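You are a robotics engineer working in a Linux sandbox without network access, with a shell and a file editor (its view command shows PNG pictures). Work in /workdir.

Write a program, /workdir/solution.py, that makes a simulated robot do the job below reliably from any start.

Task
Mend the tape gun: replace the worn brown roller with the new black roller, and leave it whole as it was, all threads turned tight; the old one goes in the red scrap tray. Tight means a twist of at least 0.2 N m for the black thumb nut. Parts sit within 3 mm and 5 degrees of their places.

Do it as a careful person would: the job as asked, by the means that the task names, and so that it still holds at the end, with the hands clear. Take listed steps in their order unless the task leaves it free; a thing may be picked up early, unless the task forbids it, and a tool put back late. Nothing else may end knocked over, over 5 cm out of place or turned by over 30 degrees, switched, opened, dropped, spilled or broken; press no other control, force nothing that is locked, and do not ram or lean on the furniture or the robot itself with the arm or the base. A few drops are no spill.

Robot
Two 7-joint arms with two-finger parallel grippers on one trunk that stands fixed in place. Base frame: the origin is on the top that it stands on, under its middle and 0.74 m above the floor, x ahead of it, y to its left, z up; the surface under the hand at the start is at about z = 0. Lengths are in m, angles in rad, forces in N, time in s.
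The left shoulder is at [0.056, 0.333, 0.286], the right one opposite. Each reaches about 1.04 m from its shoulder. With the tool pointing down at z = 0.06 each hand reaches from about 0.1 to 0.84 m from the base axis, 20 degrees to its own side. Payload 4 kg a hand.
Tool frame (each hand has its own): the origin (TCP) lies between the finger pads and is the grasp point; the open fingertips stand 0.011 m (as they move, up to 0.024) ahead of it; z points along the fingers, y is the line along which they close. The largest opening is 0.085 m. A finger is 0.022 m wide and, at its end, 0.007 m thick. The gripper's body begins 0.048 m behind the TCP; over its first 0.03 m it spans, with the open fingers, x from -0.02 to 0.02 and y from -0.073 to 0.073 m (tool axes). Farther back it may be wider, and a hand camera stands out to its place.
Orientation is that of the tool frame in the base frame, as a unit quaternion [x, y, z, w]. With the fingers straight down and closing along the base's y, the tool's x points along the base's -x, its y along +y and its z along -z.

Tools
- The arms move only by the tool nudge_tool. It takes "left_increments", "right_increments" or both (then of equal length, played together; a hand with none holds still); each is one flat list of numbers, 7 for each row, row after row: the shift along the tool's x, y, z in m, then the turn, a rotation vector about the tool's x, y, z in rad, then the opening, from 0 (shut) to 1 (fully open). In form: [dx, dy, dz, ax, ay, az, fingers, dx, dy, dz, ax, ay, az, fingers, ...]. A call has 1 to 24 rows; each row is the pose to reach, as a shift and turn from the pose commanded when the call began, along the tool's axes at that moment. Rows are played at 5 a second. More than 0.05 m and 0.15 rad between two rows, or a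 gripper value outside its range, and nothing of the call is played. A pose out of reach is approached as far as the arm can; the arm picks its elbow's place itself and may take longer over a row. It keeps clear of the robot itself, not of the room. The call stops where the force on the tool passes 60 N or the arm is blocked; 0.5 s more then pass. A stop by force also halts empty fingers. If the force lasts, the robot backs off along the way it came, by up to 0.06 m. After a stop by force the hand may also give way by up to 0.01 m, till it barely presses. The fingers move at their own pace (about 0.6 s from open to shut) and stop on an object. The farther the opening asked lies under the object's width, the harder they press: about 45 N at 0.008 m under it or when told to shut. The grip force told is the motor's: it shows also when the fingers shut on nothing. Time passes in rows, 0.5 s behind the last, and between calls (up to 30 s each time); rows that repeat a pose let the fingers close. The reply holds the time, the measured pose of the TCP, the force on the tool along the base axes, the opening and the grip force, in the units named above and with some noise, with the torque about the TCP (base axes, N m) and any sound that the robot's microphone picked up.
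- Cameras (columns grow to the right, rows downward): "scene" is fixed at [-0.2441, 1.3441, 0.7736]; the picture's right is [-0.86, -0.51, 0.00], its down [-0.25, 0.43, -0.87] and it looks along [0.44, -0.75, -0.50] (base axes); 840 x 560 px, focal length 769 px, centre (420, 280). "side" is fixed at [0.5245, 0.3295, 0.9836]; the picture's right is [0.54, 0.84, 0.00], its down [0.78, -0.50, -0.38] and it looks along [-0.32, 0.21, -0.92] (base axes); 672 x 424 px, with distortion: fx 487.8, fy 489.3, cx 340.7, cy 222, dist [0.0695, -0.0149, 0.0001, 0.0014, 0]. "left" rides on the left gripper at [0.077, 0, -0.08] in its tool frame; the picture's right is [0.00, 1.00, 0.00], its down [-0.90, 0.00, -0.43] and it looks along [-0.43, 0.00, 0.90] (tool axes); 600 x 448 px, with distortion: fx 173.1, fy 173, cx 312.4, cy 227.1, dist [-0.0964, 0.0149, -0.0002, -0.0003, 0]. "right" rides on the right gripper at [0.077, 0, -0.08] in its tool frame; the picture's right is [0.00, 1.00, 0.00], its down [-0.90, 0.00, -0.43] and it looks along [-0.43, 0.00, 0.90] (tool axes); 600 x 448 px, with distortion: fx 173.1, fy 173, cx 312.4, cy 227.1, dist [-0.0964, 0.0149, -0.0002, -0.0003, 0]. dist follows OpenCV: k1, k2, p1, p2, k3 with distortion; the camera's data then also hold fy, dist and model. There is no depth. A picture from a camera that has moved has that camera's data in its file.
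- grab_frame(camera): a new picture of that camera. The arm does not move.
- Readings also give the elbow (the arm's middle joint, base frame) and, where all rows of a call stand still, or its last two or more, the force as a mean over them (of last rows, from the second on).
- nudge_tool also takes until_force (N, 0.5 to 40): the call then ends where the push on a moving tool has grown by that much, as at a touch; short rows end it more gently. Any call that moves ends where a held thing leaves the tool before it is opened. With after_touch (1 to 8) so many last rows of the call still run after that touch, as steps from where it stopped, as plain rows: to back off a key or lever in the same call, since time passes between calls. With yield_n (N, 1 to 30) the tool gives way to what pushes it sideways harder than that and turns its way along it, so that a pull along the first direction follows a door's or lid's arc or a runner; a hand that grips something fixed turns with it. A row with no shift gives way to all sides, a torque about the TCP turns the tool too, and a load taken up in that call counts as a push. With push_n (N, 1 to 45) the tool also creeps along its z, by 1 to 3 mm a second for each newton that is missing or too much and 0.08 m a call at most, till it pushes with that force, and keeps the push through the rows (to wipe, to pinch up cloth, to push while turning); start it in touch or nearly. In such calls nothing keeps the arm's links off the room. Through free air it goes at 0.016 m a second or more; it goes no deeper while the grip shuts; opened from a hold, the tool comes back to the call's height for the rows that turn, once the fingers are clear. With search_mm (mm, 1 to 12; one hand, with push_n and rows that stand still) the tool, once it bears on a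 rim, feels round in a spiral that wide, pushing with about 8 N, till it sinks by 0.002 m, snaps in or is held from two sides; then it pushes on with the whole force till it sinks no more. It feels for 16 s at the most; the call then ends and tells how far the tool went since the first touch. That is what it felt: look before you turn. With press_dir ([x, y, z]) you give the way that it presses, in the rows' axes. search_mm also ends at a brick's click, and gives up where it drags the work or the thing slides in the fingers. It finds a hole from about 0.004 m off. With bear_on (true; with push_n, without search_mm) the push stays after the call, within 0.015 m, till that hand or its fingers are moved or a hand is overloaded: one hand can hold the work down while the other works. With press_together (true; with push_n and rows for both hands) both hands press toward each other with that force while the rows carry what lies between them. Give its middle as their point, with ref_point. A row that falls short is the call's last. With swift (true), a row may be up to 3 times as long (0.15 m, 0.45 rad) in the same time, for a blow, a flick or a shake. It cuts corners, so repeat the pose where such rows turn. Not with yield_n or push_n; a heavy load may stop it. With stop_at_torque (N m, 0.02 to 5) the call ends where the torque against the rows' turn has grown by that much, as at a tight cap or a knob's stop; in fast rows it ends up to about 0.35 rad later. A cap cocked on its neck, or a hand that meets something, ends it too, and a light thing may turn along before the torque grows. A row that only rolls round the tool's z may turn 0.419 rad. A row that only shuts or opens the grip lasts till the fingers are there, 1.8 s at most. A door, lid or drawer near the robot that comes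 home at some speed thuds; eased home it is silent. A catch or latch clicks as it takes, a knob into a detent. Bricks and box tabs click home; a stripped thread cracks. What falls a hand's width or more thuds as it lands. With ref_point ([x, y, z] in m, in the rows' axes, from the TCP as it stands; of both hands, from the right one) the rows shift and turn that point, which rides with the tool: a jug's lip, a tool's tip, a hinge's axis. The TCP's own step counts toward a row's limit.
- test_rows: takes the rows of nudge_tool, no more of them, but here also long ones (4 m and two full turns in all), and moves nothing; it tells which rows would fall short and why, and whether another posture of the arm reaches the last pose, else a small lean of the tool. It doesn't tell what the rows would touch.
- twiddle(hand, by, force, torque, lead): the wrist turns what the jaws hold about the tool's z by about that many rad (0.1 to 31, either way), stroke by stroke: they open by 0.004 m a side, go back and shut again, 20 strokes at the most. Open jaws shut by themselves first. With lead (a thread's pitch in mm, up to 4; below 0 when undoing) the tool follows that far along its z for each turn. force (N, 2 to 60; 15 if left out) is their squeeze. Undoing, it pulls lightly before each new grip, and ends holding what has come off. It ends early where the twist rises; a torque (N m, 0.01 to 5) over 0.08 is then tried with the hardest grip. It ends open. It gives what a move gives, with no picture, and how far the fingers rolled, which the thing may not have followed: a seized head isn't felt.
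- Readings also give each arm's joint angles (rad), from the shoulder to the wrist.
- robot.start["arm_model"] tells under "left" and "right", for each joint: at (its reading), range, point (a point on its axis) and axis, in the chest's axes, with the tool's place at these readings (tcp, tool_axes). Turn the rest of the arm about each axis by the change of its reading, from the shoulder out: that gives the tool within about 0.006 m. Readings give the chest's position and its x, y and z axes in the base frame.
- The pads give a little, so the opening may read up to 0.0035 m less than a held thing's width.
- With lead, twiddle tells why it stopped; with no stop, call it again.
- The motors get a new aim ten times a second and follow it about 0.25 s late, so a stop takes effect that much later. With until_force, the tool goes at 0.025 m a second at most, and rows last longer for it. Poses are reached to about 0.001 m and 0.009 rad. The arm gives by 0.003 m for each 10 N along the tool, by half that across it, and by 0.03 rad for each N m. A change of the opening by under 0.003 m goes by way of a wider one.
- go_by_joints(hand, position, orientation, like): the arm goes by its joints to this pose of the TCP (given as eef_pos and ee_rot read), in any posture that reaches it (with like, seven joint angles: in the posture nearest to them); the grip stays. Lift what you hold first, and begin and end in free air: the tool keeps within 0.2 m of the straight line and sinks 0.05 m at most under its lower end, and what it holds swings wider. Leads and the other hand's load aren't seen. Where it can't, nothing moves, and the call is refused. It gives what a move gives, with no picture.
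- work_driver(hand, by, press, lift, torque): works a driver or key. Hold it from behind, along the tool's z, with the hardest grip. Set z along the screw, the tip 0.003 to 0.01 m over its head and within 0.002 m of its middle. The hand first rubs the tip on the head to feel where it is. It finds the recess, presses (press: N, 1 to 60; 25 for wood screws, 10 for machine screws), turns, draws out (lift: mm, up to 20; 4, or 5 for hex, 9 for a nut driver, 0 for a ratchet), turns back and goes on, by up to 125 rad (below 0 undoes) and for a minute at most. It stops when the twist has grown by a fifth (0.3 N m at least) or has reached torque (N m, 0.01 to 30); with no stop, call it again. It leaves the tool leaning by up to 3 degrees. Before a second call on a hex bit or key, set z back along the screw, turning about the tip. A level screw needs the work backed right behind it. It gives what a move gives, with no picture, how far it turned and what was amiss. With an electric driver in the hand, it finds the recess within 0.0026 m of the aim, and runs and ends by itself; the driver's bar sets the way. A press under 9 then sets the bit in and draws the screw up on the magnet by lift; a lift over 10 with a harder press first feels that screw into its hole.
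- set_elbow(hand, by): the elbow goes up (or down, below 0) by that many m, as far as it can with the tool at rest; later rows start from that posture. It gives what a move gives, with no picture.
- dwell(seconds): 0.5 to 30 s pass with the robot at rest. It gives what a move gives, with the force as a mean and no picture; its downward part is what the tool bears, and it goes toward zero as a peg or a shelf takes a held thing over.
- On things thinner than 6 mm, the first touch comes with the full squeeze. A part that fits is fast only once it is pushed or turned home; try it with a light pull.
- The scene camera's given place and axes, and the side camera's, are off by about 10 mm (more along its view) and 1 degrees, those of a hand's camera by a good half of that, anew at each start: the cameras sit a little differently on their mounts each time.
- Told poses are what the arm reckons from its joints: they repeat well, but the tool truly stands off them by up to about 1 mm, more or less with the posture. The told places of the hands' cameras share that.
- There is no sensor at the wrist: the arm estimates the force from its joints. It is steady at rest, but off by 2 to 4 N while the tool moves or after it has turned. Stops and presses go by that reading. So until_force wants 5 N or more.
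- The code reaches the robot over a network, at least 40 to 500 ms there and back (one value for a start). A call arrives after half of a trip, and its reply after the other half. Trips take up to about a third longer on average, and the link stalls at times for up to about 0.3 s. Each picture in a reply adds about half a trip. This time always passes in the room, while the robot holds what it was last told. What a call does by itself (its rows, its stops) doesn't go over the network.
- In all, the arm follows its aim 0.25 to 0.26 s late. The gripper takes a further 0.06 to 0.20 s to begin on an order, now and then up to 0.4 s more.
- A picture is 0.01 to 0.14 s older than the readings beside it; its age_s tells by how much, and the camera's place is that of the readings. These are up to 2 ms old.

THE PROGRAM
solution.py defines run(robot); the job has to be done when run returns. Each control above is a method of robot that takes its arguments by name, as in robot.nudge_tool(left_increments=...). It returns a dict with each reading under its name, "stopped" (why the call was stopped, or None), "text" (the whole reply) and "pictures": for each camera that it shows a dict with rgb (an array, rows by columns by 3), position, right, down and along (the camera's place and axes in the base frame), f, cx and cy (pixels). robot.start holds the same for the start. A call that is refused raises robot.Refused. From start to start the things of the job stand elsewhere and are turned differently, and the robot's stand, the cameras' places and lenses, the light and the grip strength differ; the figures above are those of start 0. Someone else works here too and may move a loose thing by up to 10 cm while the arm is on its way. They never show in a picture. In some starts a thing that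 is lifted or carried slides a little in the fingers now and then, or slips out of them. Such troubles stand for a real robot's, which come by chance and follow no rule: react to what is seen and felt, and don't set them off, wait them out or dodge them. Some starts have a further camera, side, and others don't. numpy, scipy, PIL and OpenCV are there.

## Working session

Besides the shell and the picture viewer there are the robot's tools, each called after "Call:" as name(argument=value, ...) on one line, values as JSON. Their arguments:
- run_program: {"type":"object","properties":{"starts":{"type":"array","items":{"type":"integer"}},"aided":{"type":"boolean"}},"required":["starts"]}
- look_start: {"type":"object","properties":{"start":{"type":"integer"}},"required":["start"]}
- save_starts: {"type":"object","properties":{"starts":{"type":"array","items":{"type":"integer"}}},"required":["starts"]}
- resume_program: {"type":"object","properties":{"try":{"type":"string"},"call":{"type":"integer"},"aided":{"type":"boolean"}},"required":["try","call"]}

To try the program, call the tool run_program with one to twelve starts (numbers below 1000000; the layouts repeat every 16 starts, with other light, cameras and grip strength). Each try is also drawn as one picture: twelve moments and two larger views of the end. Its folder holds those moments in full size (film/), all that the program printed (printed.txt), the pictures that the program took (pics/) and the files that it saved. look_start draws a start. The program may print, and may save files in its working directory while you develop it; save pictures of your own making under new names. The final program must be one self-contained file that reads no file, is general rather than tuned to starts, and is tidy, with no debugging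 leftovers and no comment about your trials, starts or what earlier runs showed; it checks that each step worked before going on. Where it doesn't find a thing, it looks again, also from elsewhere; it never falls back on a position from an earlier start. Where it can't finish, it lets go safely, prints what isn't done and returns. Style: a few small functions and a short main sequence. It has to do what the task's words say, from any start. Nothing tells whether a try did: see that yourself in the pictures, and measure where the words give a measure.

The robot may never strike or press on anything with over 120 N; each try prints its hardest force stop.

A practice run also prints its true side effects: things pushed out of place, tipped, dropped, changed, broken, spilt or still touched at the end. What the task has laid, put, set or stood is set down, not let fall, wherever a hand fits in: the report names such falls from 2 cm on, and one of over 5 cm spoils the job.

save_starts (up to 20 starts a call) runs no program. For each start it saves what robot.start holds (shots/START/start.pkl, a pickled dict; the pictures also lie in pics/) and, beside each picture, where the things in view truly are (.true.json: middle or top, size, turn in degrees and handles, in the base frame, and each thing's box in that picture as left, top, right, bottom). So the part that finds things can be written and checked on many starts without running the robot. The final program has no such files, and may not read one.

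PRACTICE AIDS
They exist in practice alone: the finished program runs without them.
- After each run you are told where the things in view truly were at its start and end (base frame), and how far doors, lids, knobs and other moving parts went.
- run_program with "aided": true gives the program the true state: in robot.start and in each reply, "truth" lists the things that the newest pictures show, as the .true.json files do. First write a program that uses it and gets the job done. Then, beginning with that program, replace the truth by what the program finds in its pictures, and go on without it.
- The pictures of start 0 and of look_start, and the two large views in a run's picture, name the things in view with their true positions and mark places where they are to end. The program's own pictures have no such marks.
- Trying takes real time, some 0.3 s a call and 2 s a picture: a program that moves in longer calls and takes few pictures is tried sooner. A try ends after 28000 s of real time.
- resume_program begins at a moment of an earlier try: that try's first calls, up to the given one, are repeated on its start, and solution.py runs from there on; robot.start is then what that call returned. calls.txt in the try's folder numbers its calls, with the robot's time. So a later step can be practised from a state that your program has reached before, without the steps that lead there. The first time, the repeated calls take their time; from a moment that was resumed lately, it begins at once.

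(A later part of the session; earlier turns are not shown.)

```bash
cd /workdir && cat src/f_job.py
```

```text
# ---------------------------------------------------------------- choosing how to hold things

SLIGHT = np.array([0, 12, -12, 24, -24]) * DEG  # leans of the tool against a part, for fitting it
STEEP = np.array([35, -35, 45, -45]) * DEG  # for standing it up
FLAT_ON = np.array([90, -90, 65, -65, 115, -115]) * DEG  # for moving it as it lies
# The outermost points of the camera, the gripper's body and the wrist, in the tool frame.
BULK = MM * np.array([(x, y * side, z) for side in (1, -1) for x, y, z in (
    (96, 21, -71), (106, 21, -92), (58, 21, -89), (-38, 25, -110),
    (-40, 30, -200), (40, 30, -200), (0, 50, -330))])
PRESS = 23  # N; pressed down like this, the gun bears a twist of about 0.4 N m before it turns
GIVE = 0.35 * MM  # the least that the arm gives for each newton
PITCH = MM
STROKE = 90 * DEG  # the cover's rib leaves the fingers little more room than this round a nut
CLEAR = 39 * MM  # the fingers' opening while they roll back round a nut


def open_fingers(part):
    """Points on the edges of the hand, in the tool frame, as it comes down round a part."""
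    return np.concatenate([np.linspace(*prism.corners[edge[:2]], 9)
                           for prism in gripper(np.eye(4), part.opening, 0).shape for edge in prism.edges])


def easiest(bench, tools, part):
    """Those of the tool poses that the hand should manage, the easiest and clearest first."""
    hand, others, fingers = bench.hand, bench.others(part), open_fingers(part)

    def cramped(tool):
        bulk = apply(tool, BULK)
        return (bulk[:, 2].min() < 0.024 or at_cells(bench.headroom, bulk).min() < 5 * MM
                or any(other.contains(bulk, 8 * MM).any() for other in others))

    def cost(tool):
        touching = sum(other.contains(apply(tool, fingers), 2 * MM).sum() for other in others)
        tried = sum(norm(tool - T) < 0.6 for T in bench.blocked)
        roll = abs(wrap(heading_of(tool) - 0.8 * hand.bearing(tool)))
        return roll + touching + 4 * tried + 2 * cramped(tool) + 4 * abs(tool[2, 1])

    fair = [T for T in tools if T[2, 2] < -0.55 and abs(T[2, 1]) < 0.5 and abs(hand.roll(T)) < 160 * DEG
            and hand.slack(T) > 0 and hand.slack(at_height(T, HIGH)) > -8 * MM]
    return sorted((T for T in fair if T[2, 2] < -0.85 or not cramped(T)), key=cost)


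def turned(part, T):
    """The poses in which the part would stand just as well as at T."""
    return [T @ pose(rz=k * 2 * np.pi / part.symmetry) for k in range(part.symmetry)]


def grips(bench, part, T, leans):
    """Tool poses in the part's frame with which the hand should manage to take it at T."""
    count, fingers = max(part.symmetry, 2), open_fingers(part)
    for lean in leans:
        around = [facing(part.grip, part.turn + k * 2 * np.pi / count, lean) for k in range(count)]
        tools = [T @ grip for grip in around
                 if not part.contains(apply(part.pose @ grip, fingers), -MM).any()]
        yield from (inv(T) @ tool for tool in easiest(bench, tools, part)[:3])


def plans(bench, part, goals, leans):
    """Grips, each with the tool's pose at one of the goals, for which the arm can go the whole way."""
    hand = bench.hand
    for grip in [inv(hand.hold)] if hand.part is part else grips(bench, part, part.pose, leans):
        ends = [tool for goal in goals
                for tool in easiest(bench, [T @ grip for T in turned(part, goal)], part)[:3]]
        if ends and hand.can_reach(part.pose @ grip, bench.vantage()):
            yield from ((grip, end) for end in ends if hand.can_reach(part.pose @ grip, end, bench.vantage()))


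def across(hand, gun_pose):
    """The heading in the gun's frame, along the cover's rib, that suits this hand."""
    return np.copysign(90 * DEG, wrap(hand.bearing(gun_pose) - heading_of(gun_pose)))


def work_slack(bench, hand, T):
    """By how much the hand could do all the work on a gun that stands at T."""
    grips = [(nut, swing) for nut in bench.nuts for swing in (-STROKE / 2, STROKE / 2)] + [(bench.old, 0)]
    tools = [T @ part.seat @ facing(part.grip, across(hand, T) + swing) for part, swing in grips]
    return min(min(hand.slack(tool), hand.slack(at_height(tool, HIGH))) for tool in tools)


def free_spots(bench, hands):
    """Points on the bare bench that these hands reach, the nearest to the gun first."""
    if bench.room is None:
        bench.survey()
    gun = bench.gun.pose
    spots = BENCH[::5, ::5][((bench.room > 0.055) & (bench.headroom > 0.1))[::5, ::5]]
    return [spot for spot in sorted(spots, key=lambda spot: norm(spot - gun[:3, 3]))
            if all(hand.slack(facing(spot + [0, 0, z], heading_of(gun) + turn)) > 0.02
                   for hand in hands for turn in (0, across(hand, gun)) for z in (0.01, HIGH))]


def free_places(bench, part, attitude, taker):
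    """Poses on the bare bench in which the hand can leave the part for the taker."""
    spots, heading = free_spots(bench, {bench.hand, taker}), heading_of(bench.gun.pose)
    for turn in [0] if part.symmetry > 1 and upright(attitude) else [0, 45, -45, 90, -90, 135, -135, 180]:
        local = pose(rz=heading + turn * DEG) @ pose(*-apply(attitude, part.grip)[:2]) @ attitude
        corners = apply(local, part.corners())
        left = [spot for spot in spots if at_cells(bench.room, corners + spot).min() > 18 * MM]
        for _ in range(4):
            yield from (pose(*spot) @ local for spot in left[:1])
            left = [spot for spot in left if norm(spot - left[0]) > 0.08]


# ---------------------------------------------------------------- handling

def reach_for(bench, thing, grip, opening):
    """Brings the open fingers to a grip given in the thing's frame, looking on the way."""
    hand = bench.hand
    hand.opening = opening
    hand.travel(thing.pose @ grip)
    for height in (30 * MM, 18 * MM):
        bench.look(thing)
        hand.move(raised(thing.pose @ grip, height), step=0.02)
    if not hand.move(thing.pose @ grip, step=4 * MM, until_force=8):
        if hand.pose[2, 3] > (thing.pose @ grip)[2, 3] + 3 * MM:
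            bench.blocked.append(thing.pose @ grip)
            raise Trouble(f'the fingers met something at the {thing.name}')


def grasp(hand, part, grip):
    """Closes the fingers on a part, at about the grip given in the part's frame."""
    hand.fingers(part.width - 9 * MM)
    if abs(hand.reading('width') - part.width) > 3 * MM:
        raise Trouble(f'the fingers did not close on the {part.name}')
    x, _, z, _, lean, _ = parts_of(inv(hand.pose) @ part.pose @ grip)
    hand.part, hand.hold = part, pose(x, 0, z, 0, lean, 0) @ inv(grip)


def take(bench, part, grip):
    if part.mounted is None:
        reach_for(bench, part, grip, part.opening)
    else:
        reach_for(bench, bench.gun, part.mounted @ grip, part.opening)
    grasp(bench.hand, part, grip)
    if part.mounted is not None:
        draw_off(bench, part)


def draw_off(bench, part):
    """Draws the held part straight up off its pins, and sees that the gun stays behind."""
    hand, start = bench.hand, bench.hand.pose
    seat, part.mounted = part.mounted, None
    hand.move(raised(start, 8 * MM), step=2 * MM)
    share, T = fit([hand.view()], bench.gun, bench.gun.pose, bench.others(bench.gun),
                   [3 * MM] * 3 + [2 * DEG] * 3)
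    if share > SEEN and (T @ seat)[2, 3] > seat[2, 3] + 3.5 * MM:
        hand.move(start, step=2 * MM, until_force=8)
        hand.let_go()
        part.mounted = seat
        raise Trouble(f'the {part.name} is still fast on the gun')
    hand.move(raised(start, part.rise + 4 * MM), step=5 * MM)


def carry(bench, part, goals, leans):
    """Takes a part to above one of the goals. Returns its pose there; None if the hand can't do it."""
    for grip, end in plans(bench, part, goals, leans):
        if bench.hand.part is not part:
            take(bench, part, grip)
        bench.hand.travel(end)
        return end @ inv(grip)
    return None


def set_down(bench, goal):
    """Lowers the held part till it stands at the goal, lets go, and sees that it stands there."""
    hand, part = bench.hand, bench.hand.part
    tool, bench.room = goal @ inv(hand.hold), None
    hand.move(raised(tool, 50 * MM), step=0.02)
    hand.move(raised(tool, 6 * MM), step=5 * MM, until_force=10)
    hand.move(raised(tool, -5 * MM), step=MM, until_force=5)
    if part.pose[2, 3] > goal[2, 3] + 12 * MM:
        raise Trouble(f'the {part.name} met something on its way down')
    hand.let_go()
    part.pose = goal
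    hand.move(raised(hand.pose, 60 * MM), step=0.015)
    bench.look(part)


def feed(bench, seat):
    """Brings the held part over its pins and starts it on them; seat is in the gun's frame."""
    hand, part = bench.hand, bench.hand.part

    def tool(height):
        return raised(bench.gun.pose @ seat, part.rise + height) @ inv(hand.hold)

    for height in (5 * MM, 2.5 * MM):
        bench.look(bench.gun)
        hand.move(tool(height), step=5 * MM, until_force=10)
    hand.move(tool(0.5 * MM), until_force=10)
    if not hand.move(tool(-5 * MM), step=MM, until_force=5) or hand.pose[2, 3] > tool(-4 * MM)[2, 3]:
        hand.feel_round()
    return hand.pose[2, 3] < tool(-3 * MM)[2, 3]


def slide_home(bench, seat):
    """Guides the held part down its pins. True if it got to its seat, or to the start of its thread."""
    hand, part = bench.hand, bench.hand.part
    for force in (6, 8, 10, 15):
        if not part.thread:
            bench.look(bench.gun)
        home = raised(bench.gun.pose @ seat, part.thread) @ inv(hand.hold)
        down = raised(hand.pose, home[2, 3] - hand.pose[2, 3] - 1.5 * MM)
        hand.move(down, step=2.5 * MM, until_force=force)
        if hand.pose[2, 3] < home[2, 3] + 2 * MM:
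            return True
        if force > 6:
            hand.feel_round()
    return False


def height_on_gun(bench, part):
    """Looks, and returns how far a part on the gun stands above its seat."""
    view = bench.look(bench.gun)
    share, T = fit([view], part, part.pose, bench.others(part), ON_PINS)
    if share < SEEN:
        raise Trouble(f'the {part.name} does not show in its place')
    return T[2, 3] - part.seat[2, 3]


def nut_grip(bench, nut, height, way):
    """The tool pose in the gun's frame at which a stroke begins; way is 1 to tighten, -1 to undo."""
    heading = bench.hand.across + way * STROKE / 2
    return raised(nut.seat, np.clip(height, 0, nut.thread)) @ facing(nut.grip, heading)


def begin_stroke(bench, nut, height, way):
    hand = bench.hand
    hand.opening = CLEAR
    tool = bench.gun.pose @ nut_grip(bench, nut, height, way)
    if norm((tool - hand.anchor)[:2, 3]) < 4 * MM:
        tool[:2, 3] = hand.anchor[:2, 3]  # the fingers centre the nut; following it would walk the gun
    hand.anchor = tool
    hand.move(tool)


def spin(bench, nut, way, goal):
    """Runs a nut along the free part of its thread, stroke by stroke, to a height above its seat."""
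    hand = bench.hand
    rolls = [pose(z=(1 + 2 * way) * k * 0.03 * MM, rz=way * k * STROKE / 4) for k in (0, 1, 2, 3, 4, 4)]
    stroke = [(roll, nut.width - 3 * MM) for roll in rolls] + [(roll, CLEAR) for roll in rolls[4::-1]]
    while way * (nut.height - goal) > 0:
        begin_stroke(bench, nut, nut.height, way)
        nut.mounted = raised(nut.mounted, -way * PITCH * STROKE / (2 * np.pi))
        hand.play(stroke)
        if hand.reply['stopped']:
            raise Trouble('the hand was stopped while it turned a thumb nut')
        bench.look(bench.gun)


def wrench(bench, nut, way, tenths=10):
    """Turns a nut, a tenth of a stroke at a time, while pressing the gun onto the bench.
    True if the gun, held like that, turns along with the nut."""
    hand, gun, step = bench.hand, bench.gun, way * STROKE / 10
    begin_stroke(bench, nut, 3.3 * MM, way)
    hand.fingers(0)
    depth, heading, follows = 0, heading_of(gun.pose), False
    for turn in [0] * 3 + [step] * tenths:
        sink = min((PRESS - hand.push()) * GIVE, 25 * MM - depth)
        depth, before = depth + sink, hand.pose
        hand.play([(pose(z=sink * share, rz=turn * share), 0) for share in (0.5, 1)])
        if turn:
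            view, along = hand.view(), pose(*before[:2, 3], rz=-turn) @ pose(*-before[:2, 3]) @ gun.pose
            share, T = max((track([view], bench.whole_gun(), T, []) for T in (gun.pose, along)), key=first)
            bench.note(gun, T)
            follows = way * wrap(heading - heading_of(T)) > 4 * DEG
            if follows or share < SEEN or hand.pose[2, 3] < hand.anchor[2, 3] - 3.5 * MM:
                break
    held = hand.push() > 0.7 * PRESS and hand.pose[2, 3] > hand.anchor[2, 3] - 5 * MM
    hand.play([(pose(z=-depth * share), 0) for share in (0.4, 0.8, 0.8, 0.8)]
              + [(pose(z=-depth * share), CLEAR) for share in (0.8, 1)])
    bench.look(gun)
    return follows and held


def slide_gun(bench, goal):
    """Slides the gun over the bench by its handle."""
    hand, gun = bench.hand, bench.gun
    grip = facing((0.070, -0.086, 0.022), hand.across + 12 * DEG)
    reach_for(bench, gun, grip, 45 * MM)
    hand.fingers(0.02)
    hand.move(goal @ inv(gun.pose) @ hand.pose, step=5 * MM, until_force=20)
    hand.let_go()
    hand.move(at_height(hand.pose, HIGH))
    bench.note(gun, goal)
    bench.room = None
    bench.look(gun)


# ---------------------------------------------------------------- the steps of the job

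def find_gun(bench):
    """Finds the gun, brings the better hand over it and maps the bench."""
    robot = bench.robot
    views = [View(robot.grab_frame(camera=camera)['pictures'][camera])
             for camera in robot.start['pictures'] if camera in ('scene', 'side')]
    views += [hand.view() for hand in bench.hands]
    found = [c for view in views for c in candidates(view, bench.whole_gun(), [])]
    if not found:
        for hand in bench.hands:
            hand.move(raised(hand.pose, 0.03) @ pose(rz=hand.sign * 20 * DEG))
        raise Trouble('the tape gun is nowhere to be seen')
    _, T = max(found, key=first)
    bench.note(bench.gun, T)
    bench.hands.sort(key=lambda hand: (-min(work_slack(bench, hand, T), 0.01),
                                       norm(hand.shoulder - T[:3, 3])))
    bench.use(bench.hands[0])
    bench.survey()
    bench.place = bench.gun.pose


def slide_into_reach(bench):
    """Slides the gun by the least that gives the hand room to work on it."""
    gun = bench.gun
    bench.survey(without=[gun] + [part for part in bench.parts if part.mounted is not None])
    room, bench.room = bench.room, None
    outline = bench.whole_gun().corners()
    outline = np.r_[outline, *np.linspace(outline[:8], np.roll(outline[:8], 1, 0), 8)]
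    for T in nearby(pose(*gun.pose[:2, 3], rz=heading_of(bench.place)), 0.15):
        way = np.concatenate(np.linspace(apply(gun.pose, outline), apply(T, outline), 6))
        if at_cells(room, way).min() > 5 * MM and work_slack(bench, bench.hand, T) > 8 * MM:
            return slide_gun(bench, T)


def get_ready(bench):
    """Sees to it that the place of each thing is known and that the gun is in easy reach."""
    if bench.place is None:
        find_gun(bench)
    for thing in (*bench.parts, bench.tray):
        if thing.pose is None:
            bench.find(thing)
    if bench.hand.part is None:
        bench.use(bench.hands[0])
    bench.hand.across = across(bench.hand, bench.gun.pose)
    if bench.hand.part is None and work_slack(bench, bench.hand, bench.gun.pose) < -2 * MM:
        slide_into_reach(bench)


def unscrew(bench, nut):
    """Loosens a nut, runs it up its thread, lifts it off with the last stroke and sets it aside."""
    hand = bench.hand
    if nut.mounted is not None:
        if bench.room is None:
            bench.survey()
        reach_for(bench, bench.gun, nut_grip(bench, nut, nut.height, -1), nut.opening)
        if nut.height == 0 and wrench(bench, nut, -1, tenths=8):
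            raise Trouble('a thumb nut does not come loose')
        spin(bench, nut, -1, nut.thread)
        begin_stroke(bench, nut, nut.thread, -1)
        grasp(hand, nut, inv(nut.mounted) @ nut_grip(bench, nut, nut.thread, -1))
        hand.move(hand.pose @ pose(z=-0.3 * MM, rz=-STROKE))
        draw_off(bench, nut)
    set_aside(bench, nut)


def shift(bench, part, taker, lying=False):
    """Stands a part on a free place, or lays it there so that it can be stood up. False if the hand can't."""
    places = list(free_places(bench, part, part.resting(part.pose) if lying else np.eye(4), taker))
    if lying:
        places = [T for T in places if list(grips(bench, part, T, STEEP))]
    goal = carry(bench, part, places, FLAT_ON if lying else [*SLIGHT, *STEEP])
    if goal is not None:
        bench.look_in_hand(bench.hand.view())
        set_down(bench, goal)
    return goal is not None


def set_aside(bench, part, taker=None):
    """Stands a part on a free place of the bench, with either hand."""
    taker = taker or bench.hands[0]
    for hand in (bench.hand, bench.other_hand(bench.hand))[:1 if bench.hand.part else 2]:
        bench.use(hand)
        if shift(bench, part, taker):
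            return
        if not upright(part.pose) and shift(bench, part, hand, lying=True) and shift(bench, part, taker):
            return
    raise Trouble(f'the {part.name} cannot be brought to a free place')


def bring(bench, part, goal):
    """Carries a part to above the goal, by way of the bench if it must be stood up or handed over.
    Returns the turn about its z that it is to have there."""
    there = carry(bench, part, [goal], SLIGHT)
    for hand in bench.hands:
        if there is None:
            set_aside(bench, part, hand)
            bench.use(hand)
            there = carry(bench, part, [goal], SLIGHT)
    if there is None:
        raise Trouble(f'the {part.name} cannot be brought to its place')
    return inv(goal) @ there


def scrap(bench, part):
    """Stands a part in the middle of the red tray."""
    tray, floor = bench.tray, pose(z=4 * MM)
    turn = bring(bench, part, tray.pose @ floor)
    bench.look(tray)
    set_down(bench, tray.pose @ floor @ turn)


def put_on(bench, part):
    """Puts a part over its pins and down onto its seat; a nut, onto the start of its thread."""
    if part.mounted is None:
        seat = part.seat @ bring(bench, part, bench.gun.pose @ part.seat)
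        if not (feed(bench, seat) and slide_home(bench, seat)):
            bench.hand.move(at_height(bench.hand.pose, HIGH), step=5 * MM)
            set_aside(bench, part)
            raise Trouble(f'the {part.name} does not go onto its pins')
        bench.hand.let_go()
        part.mounted = raised(part.seat, part.thread)
        bench.hand.move(at_height(bench.hand.pose, 0.115), step=0.01)
    height = height_on_gun(bench, part)
    if height > part.thread + 3 * MM:
        part.mounted = raised(part.seat, height)
        set_aside(bench, part)
        raise Trouble(f'the {part.name} did not sit in its place')


def screw_on(bench, nut):
    """Puts a nut on its stud and runs it down to just short of the cover."""
    put_on(bench, nut)
    reach_for(bench, bench.gun, nut_grip(bench, nut, nut.height, 1), nut.opening)
    spin(bench, nut, 1, MM)
    height = height_on_gun(bench, nut)
    if height > 3.5 * MM:
        nut.mounted = raised(nut.seat, height - 1.5 * MM)
        raise Trouble('a thumb nut has not taken its thread')


def tighten(bench, nut):
    reach_for(bench, bench.gun, nut_grip(bench, nut, 3.3 * MM, 1), nut.opening)
    if not any(wrench(bench, nut, 1) for _ in range(10)):
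        raise Trouble('a thumb nut does not get tight')
    nut.mounted = nut.seat


def put_back(bench, gun):
    """Slides the gun back to its place, if the work has shifted it."""
    shift = parts_of(inv(bench.place) @ gun.pose)
    if norm(shift[:3]) > 15 * MM or abs(shift[5]) > 10 * DEG:
        slide_gun(bench, bench.place)


def back_off(bench):
    """Lets go of anything that is not being carried, and rises clear."""
    hand = bench.hand
    if hand:
        if hand.part is None and hand.reading('gripper_force') > 2:
            hand.let_go()
        hand.move(at_height(hand.pose, HIGH), step=0.01)


def withdraw(bench):
    """Lowers whatever the hand still holds till it rests, and lifts the hand well clear of the work."""
    hand = bench.hand
    if hand.part:
        hand.move(raised(hand.pose, -hand.pose[2, 3]), step=3 * MM, until_force=6)
        hand.let_go()
    hand.travel(bench.vantage())


def attempt(bench, step, *things):
    """Does a step, beginning it again after a trouble. True if it got done."""
    bench.blocked = []
    for _ in range(6):
        try:
            back_off(bench)
            if step not in (put_back, withdraw):
                get_ready(bench)
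            step(bench, *things)
            return True
        except Exception as trouble:  # whatever it was, the hand must not be left in the work
            print(f'{step.__name__}: {trouble}')
    return False


def run(robot):
    bench = Bench(robot)
    steps = [(unscrew, nut) for nut in bench.nuts]
    steps += [(set_aside, bench.cover), (set_aside, bench.guard), (scrap, bench.old)]
    steps += [(put_on, part) for part in (bench.new, bench.guard, bench.cover)]
    steps += [(screw_on, nut) for nut in bench.nuts]
    finish = [(tighten, nut) for nut in bench.nuts] + [(put_back, bench.gun)]
    while steps and attempt(bench, *steps[0]):
        steps.pop(0)
    left = steps + finish if steps else [step for step in finish if not attempt(bench, *step)]
    if bench.hand and bench.hand.part:
        attempt(bench, set_aside, bench.hand.part)
    if bench.hand:
        attempt(bench, withdraw)
    for step, thing in left:
        print(f'Not done: {step.__name__} the {thing.name}'.replace('_', ' '))
```

```bash
cd /workdir && cat dev/hooks.py && cat dev/lg.sh dev/t10.py && ls runs | tail -14
```

```text
# ======== dev hooks
import time as _t, traceback as _tb, pickle as _pk
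_T0=_t.time(); _LOG=open('log.txt','w'); _S=dict(t=0,n=0,truth=[],b=None,pic=0)
def log(*a): print(f"[{_S['n']} {_S['t']:.0f}s]",*a,file=_LOG,flush=True)
_print=print
def print(*a,**k):
    if 'file' not in k: log('!!',*a)
    _print(*a,**k)
_OFF={'tape gun':('orange tape gun',(56.1,-29.1,36)),'thumb nut':('black thumb nut',(0,0,6.5)),'side cover':('orange side cover',(-11,0,8)),'blue guard':('blue guard',(-16.1,6.5,25.2)),'worn roller':('worn brown roller',(0,0,23)),'new roller':('new black roller',(0,0,23)),'red scrap tray':('red scrap tray',(0,0,11))}
def _f(v,d=1): return '('+' '.join(f'{x:.{d}f}' for x in np.ravel(v))+')'
def _err(th,T=None):
    T=th.pose if T is None else T
    if T is None: return 'None'
    n,o=_OFF[th.name]; c=apply(T,np.array(o)*MM); ts=[t for t in _S['truth'] if t['name']==n and 'centre' in t]
    s=f"{_f(T[:3,3]/MM)} {heading_of(T)/DEG:.1f}d tilt {np.degrees(np.arccos(min(1,T[2,2]))):.1f}"
    if ts:
        t=min(ts,key=lambda t:norm(c-t['centre'])); s+=f" err {_f((c-t['centre'])/MM)} true {t['yaw']:.0f}d {t['tilt']}"
    return s
def _rel(nut):
    n=min((t for t in _S['truth'] if t['name']=='black thumb nut'),key=lambda t:norm(nut.pose[:3,3]-t['centre']),default=None)
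    g=[t for t in _S['truth'] if t['name']=='orange tape gun']
    return f"rel {(n['yaw']-g[0]['yaw']+180)%360-180:.0f}" if n and g else ''
class _Robot:
    def __init__(s,r): s.r=r; s.start=r.start; s.Refused=r.Refused; _S['truth']=r.start.get('truth',[])
    def __getattr__(s,name):
        def f(**k):
            r=getattr(s.r,name)(**k); _S['n']+=1; _S['t']=r.get('t',_S['t'])
            if r.get('truth'):
                for t in r['truth']:
                    old=[norm(np.subtract(o['centre'],t['centre'])) for o in _S['truth'] if o['name']==t['name'] and 'centre' in o and 'centre' in t]
                    h=_S['b'] and _S['b'].hand; held=h and h.part and _OFF[h.part.name][0]==t['name']
                    if old and min(old)>0.005 and not held: log('   MOVED',t['name'],t['centre'],t['yaw'],t['tilt'],f'by {min(old)*1000:.0f}')
                _S['truth']=r['truth']
            if name=='grab_frame': _S['pic']+=1
            if name=='test_rows' and 'short' in r['text']: log('   test',r['text'][:130])
            if name=='nudge_tool':
                side='left' if 'left_increments' in k else 'right'; o={a:b for a,b in k.items() if 'incr' not in a and a!='press_dir'}
                extra=[l[:170] for l in r['text'].split('\n') if not l.startswith(('left_','right_','left joints','right joints','chest','t:')) and 'as much as was asked' not in l and ('stops so far' not in l or l!=_S.get('so'))]
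                _S['so']=([l for l in r['text'].split('\n') if 'stops so far' in l]+[0])[0]
                if r['stopped'] or extra or 'push_n' in k: log('   call',o,_f(np.array(r[side+'_eef_pos'])/MM),'F',r[side+'_contact_force'],'T',r[side+'_wrist_torque'][2],'w',r[side+'_width'],r[side+'_gripper_force'],'STOP' if r['stopped'] else '',extra or '')
            return r
        return f
def _wrap(owner,name,before=None,after=None):
    g=owner[name] if isinstance(owner,dict) else getattr(owner,name)
    def f(*a,**k):
        if before: before(*a,**k)
        r=g(*a,**k)
        if after: after(r,*a,**k)
        return r
    f.__name__=name
    owner.__setitem__(name,f) if isinstance(owner,dict) else setattr(owner,name,f)
_FITS=[]
def _afterfit(r,views,th,T,others,spread=FLAT,*a,**k):
    log(f"  p{_S['pic']} fit",th.name,''.join(c for c,s in zip('xyzabc',spread) if s),f'{r[0]:.2f}',_err(th,r[1]),'mount '+_f(parts_of(views[0].mount)/([MM]*3+[DEG]*3),2) if 'mount_spread' in k else '')
    v=views[-1]; _FITS.append(dict(pic=_S['pic'],name=th.name,share=r[0],T=r[1],T0=T,spread=spread,told=v.told,mount=v.mount.copy(),others=[(o.name,o.pose) for o in others],truth=_S['truth'],width=_S['b'].hand.reading('width'),tool=_S['b'].hand.pose,calib='mount_spread' in k))
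_wrap(globals(),'fit',after=_afterfit)
_wrap(globals(),'attempt',before=lambda b,s,*t:(_S.update(b=b),log('STEP',s.__name__,*[x.name for x in t],f'rt {_t.time()-_T0:.0f}')),after=lambda *a:_pk.dump(_FITS,open('fits.pkl','wb')))
_wrap(globals(),'carry',after=lambda r,b,p,g,l:log('  CARRY',p.name,len(g),'goals ->',None if r is None else _err(p)+f" h {heading_of(b.hand.pose)/DEG:.0f} lean {np.degrees(np.arcsin(b.hand.pose[2,0])):.0f}"))
_wrap(Bench,'use',before=lambda b,h:h is b.hand or log(' USE',h.side,_err(b.gun)))
for _n in ('take','feed','slide_home'):
    _wrap(globals(),_n,after=lambda r,b,*a,n=_n:log(' ',n.upper(),r if isinstance(r,(bool,np.bool_)) else '',_err(b.hand.part),'tool',_f(b.hand.pose[:3,3]/MM),f"h {heading_of(b.hand.pose)/DEG:.0f} lean {np.degrees(np.arcsin(b.hand.pose[2,0])):.0f} w {b.hand.reading('width')} g {b.hand.reading('gripper_force')}"))
_wrap(globals(),'slide_gun',before=lambda b,g:log(' SLIDE',_f((g-b.gun.pose)[:2,3]/MM)))
_wrap(globals(),'wrench',after=lambda r,b,n,*a,**k:log('  WRENCH',a,r,_err(n)))
def _afterplay(r,h,steps,**k):
    if len(steps)==2 and steps[0][1]==0: log('  PRESS',f"{h.pose[2,3]/MM:.1f}",h.push(),h.reading('wrist_torque')[2],*[_rel(n) for n in _S['b'].nuts if n.pose is not None and norm((n.pose-h.pose)[:2,3])<0.02])
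_wrap(Hand,'play',after=_afterplay)
_SEARCH=[]
def _aftersearch(r,b,views,th):
    if not isinstance(th,Part): return
    enc=lambda v:dict({k:x for k,x in v.lens.items() if k!='rgb'},png=cv2.imencode('.png',v.lens['rgb'])[1],mount=v.mount.copy(),tool=v.blinds[0].pose)
    if sum(s['name']==th.name and s['lost']==_S.get('lost') for s in _SEARCH)<6:
        _SEARCH.append(dict(name=th.name,index=b.parts.index(th),lost=_S.get('lost'),pic=_S['pic'],views=[enc(v) for v in views],width=b.hand.reading('width'),found=th.pose,gun=b.gun.pose,parts=[(p.pose,p.mounted) for p in b.parts],truth=_S['truth'],where=_S.get('where')))
        _pk.dump(_SEARCH,open('search.pkl','wb'))
_wrap(Bench,'search',after=_aftersearch)
_wrap(Hand,'play',before=lambda h,*a,**k:h.part and _S.update(lost=_S['n'],where=h.part.pose))
_run=run
def run(robot):
    try: _run(_Robot(robot)); log('END',f'rt {_t.time()-_T0:.0f}')
    except BaseException: log(_tb.format_exc()); _pk.dump(_FITS,open('fits.pkl','wb')); raise
# usage: lg.sh run_start from to  : compact log
n=$(printf %03d ${1%_*}); sed -n "/$2/,/$3/p" runs/${n}_start${1#*_}/log.txt | grep -v "fit tape gun xyc [01].[09]\|MOVED \(new\|blue\|orange side\|black\|worn\).*by [0-9]$" | sed -E 's/\([-0-9. ]*\) (-?[0-9.]+d)/\1/; s/tilt 0.0 //; s/ +/ /g' | cut -c1-${W:-170}
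exec(open('dev/common.py').read())
import os
O={'tape gun':('orange tape gun',(56.1,-29.1,36)),'thumb nut':('black thumb nut',(0,0,6.5)),'side cover':('orange side cover',(-11,0,8)),'blue guard':('blue guard',(-16.1,6.5,25.2)),'worn roller':('worn brown roller',(0,0,23)),'new roller':('new black roller',(0,0,23))}
def make(n,T=None):
    t={'tape gun':tape_gun,'thumb nut':lambda:thumb_nut(42),'side cover':side_cover,'blue guard':blue_guard,'worn roller':lambda:roller(n,'brown'),'new roller':lambda:roller(n,'black'),'red scrap tray':scrap_tray}[n](); t.pose=T; return t
def cases(pat,sel):
    for d in sorted(glob.glob(pat)):
        if not os.path.exists(d+'/fits.pkl'): continue
        done=set(); P=sorted((f for f in glob.glob(d+'/pics/*.png') if '/000_' not in f),key=lambda f:int(f.split('/')[-1].split('_')[0]))
        for f in pickle.load(open(d+'/fits.pkl','rb')):
            p=P[f['pic']-1:f['pic']]
            if p and f['name'] in O and sel(f) and (f['pic'],f['name']) not in done:
                done.add((f['pic'],f['name']))
                n,o=O[f['name']]; ts=[t for t in f['truth'] if t['name']==n]
                if ts:
                    f['true']=np.array(min(ts,key=lambda t:norm(apply(f['T'],np.array(o)*MM)-t['centre']))['centre']); f['o']=np.array(o)*MM; f['run']=d[5:]
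                    v=View(load(p[0]),f['mount'].copy(),[gripper(f['tool'],f['width'])])
                    if np.allclose(v.told,f['told'],atol=1e-3): yield f,v
if __name__=='__main__':
  src=open('src/c_vision.py').read()
  C=list(cases('runs/02[13]_start*',lambda f:f['spread'][1]==0 and f['share']>0.55))
  for g in (1,1.6,2.2):
    exec(src.replace("    best = fall.argmax(1)\n",f"    lin=((rgb**{g})*contrast[:,None]).sum(2); best=(lin[:,:-16]-lin[:,16:])[shown].argmax(1)\n"))
    R={}
    for f,v in C:
        th=make(f['name']); T0=f['T'].copy(); T0[:3,3]+=f['true']-apply(T0,f['o'])
        s,T=fit([v],th,T0,[make(*o) for o in f['others']],np.array([MM,0,1.5*MM,0,3*DEG,0])*2,f['tool']@pose(z=PAD),reaches=(4,2,2))
        R.setdefault(f['name'],[]).append([*((apply(T,f['o'])-f['true'])@f['tool'][:3,:3])[[0,2]]/MM,s])
    for k,v in R.items(): print(g,k,len(v),np.round(np.mean(v,0),2),np.round(np.std(v,0),2))
026_start58
026_start60
027_start65
027_start66
027_start67
027_start68
027_start69
027_start71
027_start73
027_start74
027_start75
027_start77
027_start78
027_start79
```

```bash
cd /workdir && grep -n "STEP" runs/027_start67/log.txt | head -30; W=220 sh dev/lg.sh 27_67 "STEP screw_on" "STEP withdraw" | tail -90
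```

```text
1:[0 0s] STEP unscrew thumb nut rt 0
77:[173 261s] STEP unscrew thumb nut rt 616
146:[300 439s] STEP set_aside side cover rt 970
155:[333 474s] STEP set_aside blue guard rt 1027
164:[366 513s] STEP scrap worn roller rt 1081
174:[388 540s] STEP put_on new roller rt 1120
191:[411 570s] STEP put_on blue guard rt 1172
206:[435 602s] STEP put_on side cover rt 1219
231:[473 641s] STEP screw_on thumb nut rt 1280
265:[511 685s] STEP withdraw rt 1364
[473 641s] STEP screw_on thumb nut rt 1280
[479 646s] p139 fit thumb nut xy 1.00 0.5d err (0.5 -0.2 -0.5) true -22d 0 
[481 648s] p140 fit thumb nut xy 1.00 0.5d err (0.3 -0.9 -0.5) true -22d 0 
[484 652s] TAKE 0.5d err (0.3 0.1 -0.5) true -22d 0 tool (199.6 149.4 26.2) h 46 lean -0 w 0.0239 g 43.8
[485 655s] CARRY thumb nut 1 goals -> 49.6d tilt 0.3 err (-0.2 0.0 0.1) true 27d 1 h 95 lean -0
[486 655s] p141 fit thumb nut xzb 0.96 49.6d tilt 2.1 err (-0.1 -0.1 1.4) true 27d 1 
[488 658s] p142 fit thumb nut xzb 0.75 50.7d tilt 1.2 err (0.3 0.0 1.2) true 28d 2 
[491 662s] call {'until_force': 5} (223.3 297.3 97.2) F [0.1, -0.1, 0.5] T 0.02 w 0.0239 43.1 STOP 
[492 675s] call {'push_n': 8, 'search_mm': 3} (232.3 293.2 84.8) F [0.6, 0.3, 2.2] T -0.08 w 0.0239 43.9 STOP ['the right tool went since the first touch: [0.009, -0.0041, -0.0121]', 'stopped in row 2 (right hand): it sa
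[492 675s] FEED True 50.3d tilt 0.2 err (-0.6 -0.2 0.8) true 28d 1 tool (232.3 293.2 84.8) h 95 lean -3 w 0.0239 g 43.9
[493 676s] SLIDE_HOME True 50.3d tilt 0.2 err (-0.4 0.7 1.7) true 28d 1 tool (232.5 293.1 87.7) h 95 lean -3 w 0.0239 g 43.6
[496 678s] p143 fit thumb nut xyz 0.20 2.5d err (-8.7 12.0 12.7) true 28d 1 
[496 678s] !! screw_on: the thumb nut does not show in its place
[499 680s] p144 fit thumb nut xyz 0.12 2.5d err (-8.6 12.0 2.8) true 28d 1 
[499 680s] !! screw_on: the thumb nut does not show in its place
[502 681s] p145 fit thumb nut xyz 0.20 2.6d err (-8.8 11.8 14.7) true 28d 1 
[502 681s] !! screw_on: the thumb nut does not show in its place
[505 683s] p146 fit thumb nut xyz 0.10 2.7d err (-8.9 12.2 3.9) true 28d 1 
[505 683s] !! screw_on: the thumb nut does not show in its place
[508 684s] p147 fit thumb nut xyz 0.24 2.6d err (-8.9 12.1 15.8) true 28d 1 
[508 684s] !! screw_on: the thumb nut does not show in its place
[511 685s] p148 fit thumb nut xyz 0.10 2.6d err (-8.9 12.3 4.6) true 28d 1 
[511 685s] !! screw_on: the thumb nut does not show in its place
[511 685s] STEP withdraw rt 1364
```

```bash
cd /workdir && sed -n 206,250p runs/027_start67/log.txt | cut -c1-330; grep -h "search_mm" runs/02[3-7]_start*/log.txt | cut -c1-330; cat dev/crop.py
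```

```text
[435 602s] STEP put_on side cover rt 1219
[441 608s]   p129 fit side cover xyc 0.99 (321.2 60.4 0.0) 6.2d tilt 0.0 err (0.2 0.2 0.0) true 6d 0 
[442 609s]    MOVED orange side cover [0.313, 0.025, 0.008] 6.0 0 by 34
[443 609s]    MOVED orange side cover [0.314, 0.008, 0.008] 6.0 0 by 17
[443 609s]   p130 fit side cover xyc 0.17 (320.7 60.3 0.0) 6.1d tilt 0.0 err (-4.2 51.1 0.0) true 6d 0 
[450 615s]   p132 fit side cover xyz 0.03 (224.9 253.4 51.1) 5.9d tilt 0.0 err (-101.0 248.2 51.1) true 6d 0 
[450 615s]   p132 fit side cover xyc 0.77 (305.2 3.2 0.0) -173.6d tilt 0.0 err (1.1 0.4 -0.0) true 6d 0 
[450 615s]   p132 fit side cover xyc 0.98 (327.0 5.9 0.0) 6.3d tilt 0.0 err (1.1 0.7 0.0) true 6d 0 
[450 615s]   p132 fit side cover xyc 0.99 (327.0 5.9 0.0) 6.4d tilt 0.0 err (1.1 0.7 0.0) true 6d 0 
[450 615s]   p132 fit side cover xyc 0.77 (305.2 3.2 0.0) -173.6d tilt 0.0 err (1.1 0.5 0.0) true 6d 0 
[450 615s] !! put_on: the side cover was not seen where it had been
[456 621s]   p133 fit side cover xyc 1.00 (326.4 5.6 0.0) 6.1d tilt 0.0 err (0.5 0.4 0.0) true 6d 0 
[458 623s]   p134 fit side cover xyc 0.95 (326.4 4.7 0.0) 6.2d tilt 0.0 err (0.5 -0.5 0.0) true 6d 0 
[461 627s]   TAKE  (326.4 4.7 0.0) 6.2d tilt 0.0 err (-0.5 -0.5 0.0) true 6d 0 tool (327.1 5.5 31.4) h 96 lean -0 w 0.0081 g 52.1
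[462 631s]   CARRY side cover 1 goals -> (225.3 251.4 117.4) 5.8d tilt 0.2 err (0.3 -0.8 0.4) true 6d 0 h 96 lean -0
[463 631s]   p135 fit side cover xzb 0.78 (225.2 252.1 116.6) 5.8d tilt 0.5 err (0.2 -0.9 -1.4) true 6d 0 
[463 631s]   p135 fit tape gun xyc 0.99 (225.4 254.4 0.0) 5.6d tilt 0.0 err (1.1 0.9 0.0) true 6d 0 
[465 633s]   p136 fit side cover xzb 0.80 (224.7 254.7 76.8) 5.8d tilt 0.9 err (-0.3 -0.2 -2.2) true 6d 0 
[465 633s]   p136 fit tape gun xyc 0.98 (225.5 254.0 0.0) 5.6d tilt 0.0 err (1.2 0.5 0.0) true 6d 0 
[468 637s]   FEED True (225.6 254.6 66.8) 5.6d tilt 0.5 err (-0.4 -0.5 -1.3) true 6d 2 tool (225.4 254.0 99.8) h 96 lean 1 w 0.0081 g 51.9
[469 637s]   p137 fit side cover xzb 0.86 (225.6 254.6 67.1) 5.6d tilt 0.6 err (-0.4 -0.5 -1.0) true 6d 2 
[469 637s]   p137 fit tape gun xyc 0.97 (226.0 255.0 0.0) 5.2d tilt 0.0 err (1.4 0.0 0.0) true 6d 0 
[470 639s]   SLIDE_HOME True (225.7 254.4 54.6) 5.5d tilt 0.5 err (-0.3 -0.7 -1.5) true 6d 1 tool (225.5 253.9 87.3) h 96 lean 1 w 0.0081 g 51.6
[473 641s]   p138 fit tape gun xyc 0.98 (225.8 255.1 0.0) 5.1d tilt 0.0 err (0.3 0.2 0.0) true 6d 0 
[473 641s]   p138 fit side cover xyz 1.00 (226.2 254.9 55.2) 5.1d tilt 0.0 err (0.3 -0.1 0.2) true 5d 1 
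[473 641s] STEP screw_on thumb nut rt 1280
[479 646s]   p139 fit thumb nut xy 1.00 (199.5 149.8 0.0) 0.5d tilt 0.0 err (0.5 -0.2 -0.5) true -22d 0 
[481 648s]   p140 fit thumb nut xy 1.00 (199.3 149.1 0.0) 0.5d tilt 0.0 err (0.3 -0.9 -0.5) true -22d 0 
[484 652s]   TAKE  (199.3 149.1 0.0) 0.5d tilt 0.0 err (0.3 0.1 -0.5) true -22d 0 tool (199.6 149.4 26.2) h 46 lean -0 w 0.0239 g 43.8
[485 655s]   CARRY thumb nut 1 goals -> (221.9 297.0 123.6) 49.6d tilt 0.3 err (-0.2 0.0 0.1) true 27d 1 h 95 lean -0
[486 655s]   p141 fit thumb nut xzb 0.96 (221.9 297.2 124.9) 49.6d tilt 2.1 err (-0.1 -0.1 1.4) true 27d 1 
[486 655s]   p141 fit tape gun xyc 0.99 (226.3 254.4 0.0) 5.4d tilt 0.0 err (0.9 -0.3 0.0) true 6d 0 
[488 658s]   p142 fit thumb nut xzb 0.75 (222.3 296.2 76.7) 50.7d tilt 1.2 err (0.3 0.0 1.2) true 28d 2 
[488 658s]   p142 fit tape gun xyc 0.98 (226.9 254.4 0.0) 5.2d tilt 0.0 err (1.4 -0.5 0.0) true 6d 0 
[491 662s]    call {'until_force': 5} (223.3 297.3 97.2) F [0.1, -0.1, 0.5] T 0.02 w 0.0239 43.1 STOP 
[492 675s]    MOVED new black roller [0.199, 0.258, 0.027] -116.0 0 by 8
[492 675s]    MOVED blue guard [0.209, 0.267, 0.029] 3.0 0 by 8
[492 675s]    MOVED orange side cover [0.214, 0.259, 0.063] 2.0 0 by 5
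[492 675s]    call {'push_n': 8, 'search_mm': 3} (232.3 293.2 84.8) F [0.6, 0.3, 2.2] T -0.08 w 0.0239 43.9 STOP ['the right tool went since the first touch: [0.009, -0.0041, -0.0121]', 'stopped in row 2 (right hand): it sank and bears again, or is held from two sides; the commanded pose is now the measured one']
[492 675s]   FEED True (232.4 291.8 60.3) 50.3d tilt 0.2 err (-0.6 -0.2 0.8) true 28d 1 tool (232.3 293.2 84.8) h 95 lean -3 w 0.0239 g 43.9
[493 676s]   SLIDE_HOME True (232.6 291.7 63.2) 50.3d tilt 0.2 err (-0.4 0.7 1.7) true 28d 1 tool (232.5 293.1 87.7) h 95 lean -3 w 0.0239 g 43.6
[496 678s]   p143 fit tape gun xyc 0.96 (226.1 261.0 0.0) 2.5d tilt 0.0 err (1.5 -0.6 0.0) true 3d 0 
[496 678s]   p143 fit thumb nut xyz 0.20 (224.3 303.0 72.2) 2.5d tilt 0.0 err (-8.7 12.0 12.7) true 28d 1 
[496 678s] !! screw_on: the thumb nut does not show in its place
[499 680s]   p144 fit tape gun xyc 0.99 (226.3 261.1 0.0) 2.5d tilt 0.0 err (1.6 -0.5 0.0) true 3d 0 
[441 696s]    call {'push_n': 8, 'search_mm': 3} (205.2 254.6 54.9) F [1.3, -1.7, -2.5] T -0.11 w 0.0272 44.9 STOP ['the right tool went since the first touch: [-0.001, -0.0048, -0.056]', 'stopped in row 2 (right hand): it sank and bears again, or is held from two sides; the commanded pose is now the measured one']
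[512 803s]    call {'push_n': 8, 'search_mm': 3} (235.8 302.2 91.0) F [-3.6, 3.8, 7.4] T 0.1 w 0.024 38.2  ['the right tool went since the first touch: [0.0036, 0.0009, -0.0004]']
[540 767s]    call {'push_n': 8, 'search_mm': 3} (127.9 38.8 91.2) F [4.3, 0.9, 8.8] T -0.19 w 0.0239 31.4  ['the right tool went since the first touch: [0.0013, -0.0032, -0.0001]']
[417 760s]    call {'push_n': 8, 'search_mm': 3} (140.7 138.4 110.8) F [-0.1, 0.0, 7.6] T -0.14 w 0.0272 29.0  ['the right tool went since the first touch: [0.0035, 0.0004, 0.0]']
[498 893s]    call {'push_n': 8, 'search_mm': 3} (132.9 130.8 53.9) F [-0.6, 0.2, 0.7] T -0.16 w 0.0272 30.2 STOP ['the right tool went since the first touch: [0.0003, -0.0035, -0.0559]', 'stopped in row 2 (right hand): it sank and bears again, or is held from two sides; the commanded pose is now the measured one']
[651 1152s]    call {'push_n': 8, 'search_mm': 3} (161.7 94.8 91.4) F [-0.4, 0.3, 1.2] T 0.07 w 0.0239 32.0 STOP ['the right tool went since the first touch: [-0.0007, -0.0037, -0.0058]', 'stopped in row 2 (right hand): it sank and bears again, or is held from two sides; the commanded pose is now the measured one']
[567 713s]    call {'push_n': 8, 'search_mm': 3} (181.7 100.3 54.9) F [-1.4, 0.1, -0.7] T 0.1 w 0.0279 49.9 STOP ['the right tool went since the first touch: [-0.0014, -0.0041, -0.0559]', 'stopped in row 2 (right hand): it sank and bears again, or is held from two sides; the commanded pose is now the measured one']
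[455 724s]    call {'push_n': 8, 'search_mm': 3} (349.4 263.5 91.6) F [0.7, 0.0, 0.7] T 0.05 w 0.024 34.9 STOP ['the left tool went since the first touch: [-0.0031, 0.0013, -0.0058]', 'stopped in row 2 (left hand): it sank and bears again, or is held from two sides; the commanded pose is now the measured one']
[655 909s]    call {'push_n': 8, 'search_mm': 3} (184.7 205.7 91.6) F [1.3, -2.0, 3.7] T -0.01 w 0.0241 40.0 STOP ['the right tool went since the first touch: [-0.0025, 0.0006, -0.006]', 'stopped in row 2 (right hand): it sank and bears again, or is held from two sides; the commanded pose is now the measured one']
[586 865s]    call {'push_n': 8, 'search_mm': 3} (261.5 241.6 90.9) F [2.7, -2.7, 8.1] T 0.09 w 0.0241 40.6  ['the right tool went since the first touch: [-0.0007, -0.003, -0.0005]']
[541 891s]    call {'push_n': 8, 'search_mm': 3} (269.8 292.4 87.0) F [-0.3, 0.7, -1.0] T -0.06 w 0.008 46.3 STOP ['the right tool went since the first touch: [0.0003, 0.0001, -0.0152]', 'stopped in row 2 (right hand): it sank and bears again, or is held from two sides; the commanded pose is now the measured one']
[565 940s]    call {'push_n': 8, 'search_mm': 3} (268.7 329.2 91.4) F [2.8, -0.5, 6.8] T 0.07 w 0.024 39.0  ['the right tool went since the first touch: [0.0009, -0.0033, -0.0003]']
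[652 1123s]    call {'push_n': 8, 'search_mm': 3} (276.4 248.5 91.5) F [-3.3, 3.4, 7.2] T 0.01 w 0.024 37.4  ['the right tool went since the first touch: [0.0042, 0.0007, -0.0003]']
[477 627s]    call {'push_n': 8, 'search_mm': 3} (111.0 135.6 91.2) F [-0.1, 0.6, 0.0] T 0.01 w 0.024 37.3 STOP ['the right tool went since the first touch: [-0.0027, -0.001, -0.0059]', 'stopped in row 2 (right hand): it sank and bears again, or is held from two sides; the commanded pose is now the measured one']
[492 675s]    call {'push_n': 8, 'search_mm': 3} (232.3 293.2 84.8) F [0.6, 0.3, 2.2] T -0.08 w 0.0239 43.9 STOP ['the right tool went since the first touch: [0.009, -0.0041, -0.0121]', 'stopped in row 2 (right hand): it sank and bears again, or is held from two sides; the commanded pose is now the measured one']
[413 613s]    call {'push_n': 8, 'search_mm': 3} (226.7 -94.4 54.3) F [-0.1, 1.0, 1.6] T -0.01 w 0.0273 42.6 STOP ['the right tool went since the first touch: [-0.0026, -0.0046, -0.0558]', 'stopped in row 2 (right hand): it sank and bears again, or is held from two sides; the commanded pose is now the measured one']
[486 712s]    call {'push_n': 8, 'search_mm': 3} (242.9 -48.4 90.8) F [-0.9, 2.4, -0.5] T 0.03 w 0.0242 36.0 STOP ['the right tool went since the first touch: [0.0002, -0.0015, -0.0062]', 'stopped in row 2 (right hand): it sank and bears again, or is held from two sides; the commanded pose is now the measured one']
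[489 732s]    call {'push_n': 8, 'search_mm': 3} (245.7 -49.1 90.6) F [-1.0, 0.9, 7.6] T 0.19 w 0.0242 35.7  ['the right tool went since the first touch: [0.0028, -0.0005, -0.0004]']
[491 751s]    call {'push_n': 8, 'search_mm': 3} (248.6 -49.9 90.3) F [-1.4, 2.5, 7.9] T 0.0 w 0.0242 35.2  ['the right tool went since the first touch: [0.0031, -0.0003, -0.0003]']
[579 913s]    call {'push_n': 8, 'search_mm': 3} (255.1 -131.8 89.6) F [1.9, 1.4, 7.2] T 0.12 w 0.0242 41.3  ['the right tool went since the first touch: [0.0007, -0.0032, -0.0005]']
[461 675s]    call {'push_n': 8, 'search_mm': 3} (210.7 278.5 133.0) F [1.1, 0.6, 1.3] T 0.15 w 0.04 38.8 STOP ['the right tool went since the first touch: [-0.0013, 0.0014, -0.0058]', 'stopped in row 2 (right hand): it sank and bears again, or is held from two sides; the commanded pose is now the measured one']
[466 690s]    call {'push_n': 8, 'search_mm': 3} (208.2 276.3 69.2) F [0.5, -1.3, 6.1] T -0.04 w 0.04 38.4  ['the right tool went since the first touch: [-0.0022, -0.0029, -0.0628]']
[599 907s]    call {'push_n': 8, 'search_mm': 3} (234.4 239.1 90.0) F [-3.2, -0.1, 6.2] T 0.03 w 0.0239 39.7  ['the right tool went since the first touch: [0.0042, 0.0007, -0.0004]']
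[523 721s]    call {'push_n': 8, 'search_mm': 3} (197.3 215.3 90.9) F [2.5, 2.5, 8.3] T 0.07 w 0.024 31.8  ['the right tool went since the first touch: [0.0018, -0.0032, -0.0003]']
[610 871s]    call {'push_n': 8, 'search_mm': 3} (210.5 122.8 91.4) F [4.8, 1.4, 8.6] T -0.17 w 0.024 33.0  ['the right tool went since the first touch: [0.0014, -0.003, -0.0003]']
[434 573s]    call {'push_n': 8, 'search_mm': 3} (145.0 93.5 70.2) F [1.0, -1.3, -0.5] T 0.02 w 0.04 40.4 STOP ['the right tool went since the first touch: [0.0001, -0.0032, -0.0513]', 'stopped in row 2 (right hand): it sank and bears again, or is held from two sides; the commanded pose is now the measured one']
[458 601s]    call {'push_n': 8, 'search_mm': 3} (161.4 97.0 86.1) F [0.1, 1.8, 1.8] T -0.15 w 0.008 44.8 STOP ['the right tool went since the first touch: [-0.0009, -0.0013, -0.0166]', 'stopped in row 2 (right hand): it sank and bears again, or is held from two sides; the commanded pose is now the measured one']
[482 640s]    call {'push_n': 8, 'search_mm': 3} (160.9 135.1 94.1) F [3.7, 1.6, 7.6] T -0.08 w 0.024 37.5  ['the right tool went since the first touch: [0.0038, -0.0044, -0.0036]']
[523 688s]    call {'push_n': 8, 'search_mm': 3} (149.8 147.3 91.6) F [0.0, 0.3, -0.8] T 0.07 w 0.024 36.2 STOP ['the right tool went since the first touch: [-0.0047, -0.0008, -0.006]', 'stopped in row 2 (right hand): it sank and bears again, or is held from two sides; the commanded pose is now the measured one']
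[485 648s]    call {'push_n': 8, 'search_mm': 3} (242.3 518.4 85.7) F [-3.7, -2.3, 9.1] T -0.14 w 0.0081 48.0  ['the left tool went since the first touch: [-0.001, 0.0021, -0.0013]']
[509 675s]    call {'push_n': 8, 'search_mm': 3} (235.2 561.3 91.8) F [-0.4, -1.0, 1.5] T 0.07 w 0.024 39.6 STOP ['the left tool went since the first touch: [-0.0033, -0.0016, -0.006]', 'stopped in row 2 (left hand): it sank and bears again, or is held from two sides; the commanded pose is now the measured one']
[596 814s]    call {'push_n': 8, 'search_mm': 3} (241.9 480.2 91.3) F [-0.8, 2.5, 6.7] T 0.08 w 0.024 40.7  ['the left tool went since the first touch: [0.0031, 0.0007, -0.0003]']
[411 565s]    call {'push_n': 8, 'search_mm': 3} (202.7 133.0 52.4) F [-2.2, 2.6, 11.3] T -0.06 w 0.0275 47.6  ['the left tool went since the first touch: [0.002, 0.0022, -0.0006]']
[482 660s]    call {'push_n': 8, 'search_mm': 3} (235.2 176.4 89.4) F [3.0, -0.2, 5.5] T 0.04 w 0.0241 39.2  ['the left tool went since the first touch: [0.0004, -0.0031, -0.0005]']
[584 797s]    call {'push_n': 8, 'search_mm': 3} (212.3 100.8 91.0) F [2.5, 1.4, -1.5] T 0.04 w 0.0255 48.1 STOP ['the left tool went since the first touch: [-0.0029, 0.0031, -0.0059]', 'stopped in row 2 (left hand): it sank and bears again, or is held from two sides; the commanded pose is now the measured one']
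[434 662s]    call {'push_n': 8, 'search_mm': 3} (221.5 110.8 68.7) F [0.6, 0.2, 2.4] T 0.06 w 0.04 41.6 STOP ['the left tool went since the first touch: [-0.0009, 0.0011, -0.0509]', 'stopped in row 2 (left hand): it sank and bears again, or is held from two sides; the commanded pose is now the measured one']
[597 984s]    call {'push_n': 8, 'search_mm': 3} (170.5 88.1 90.2) F [-4.1, 0.8, 8.9] T -0.12 w 0.0239 38.7  ['the right tool went since the first touch: [0.0034, 0.0006, -0.0002]']
[477 709s]    call {'push_n': 8, 'search_mm': 3} (235.7 249.3 91.5) F [1.2, 0.8, 0.7] T 0.14 w 0.0239 36.5 STOP ['the right tool went since the first touch: [-0.0037, 0.0003, -0.006]', 'stopped in row 2 (right hand): it sank and bears again, or is held from two sides; the commanded pose is now the measured one']
# usage: crop.py cols name run:pic ...  crops round the true thing
src=open('dev/show.py').read(); __name__='x'; exec(src)
h=open('dev/hooks.py').read(); _S={}; exec(h[h.index('_OFF='):h.index('class _Robot')])
ims=[]
for a in sys.argv[2:]:
    name,r,ps=a.split(':'); n,s=r.split('_'); d=f'runs/{int(n):03d}_start{s}'; F=pickle.load(open(d+'/fits.pkl','rb'))
    for p in ps.split(','):
        f=max((f for f in F if f['pic']==int(p) and name in f['name']),key=lambda f:f['share']); v=viewof(d,f); th=mk(f['name'])
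        c=apply(f['T'],th.corners()); u=v.pixels(c); m=u.mean(0).astype(int); r_=int(np.ptp(u,axis=0).max()*0.8); sc=max(300//(2*r_),1)+1
        for it in ([],[(th,f['T'],[mk(*o) for o in f['others']])]):
            im=cv2.resize(draw(v,it,sc,(max(m[0]-r_,0),max(m[1]-r_,0),m[0]+r_,m[1]+r_)),(300,300)); cv2.putText(im,f"{r}:{p} {f['share']:.2f}",(3,14),0,0.5,(255,255,0)); ims.append(im)
grid(ims,int(sys.argv[1]),'v/a.png')
```

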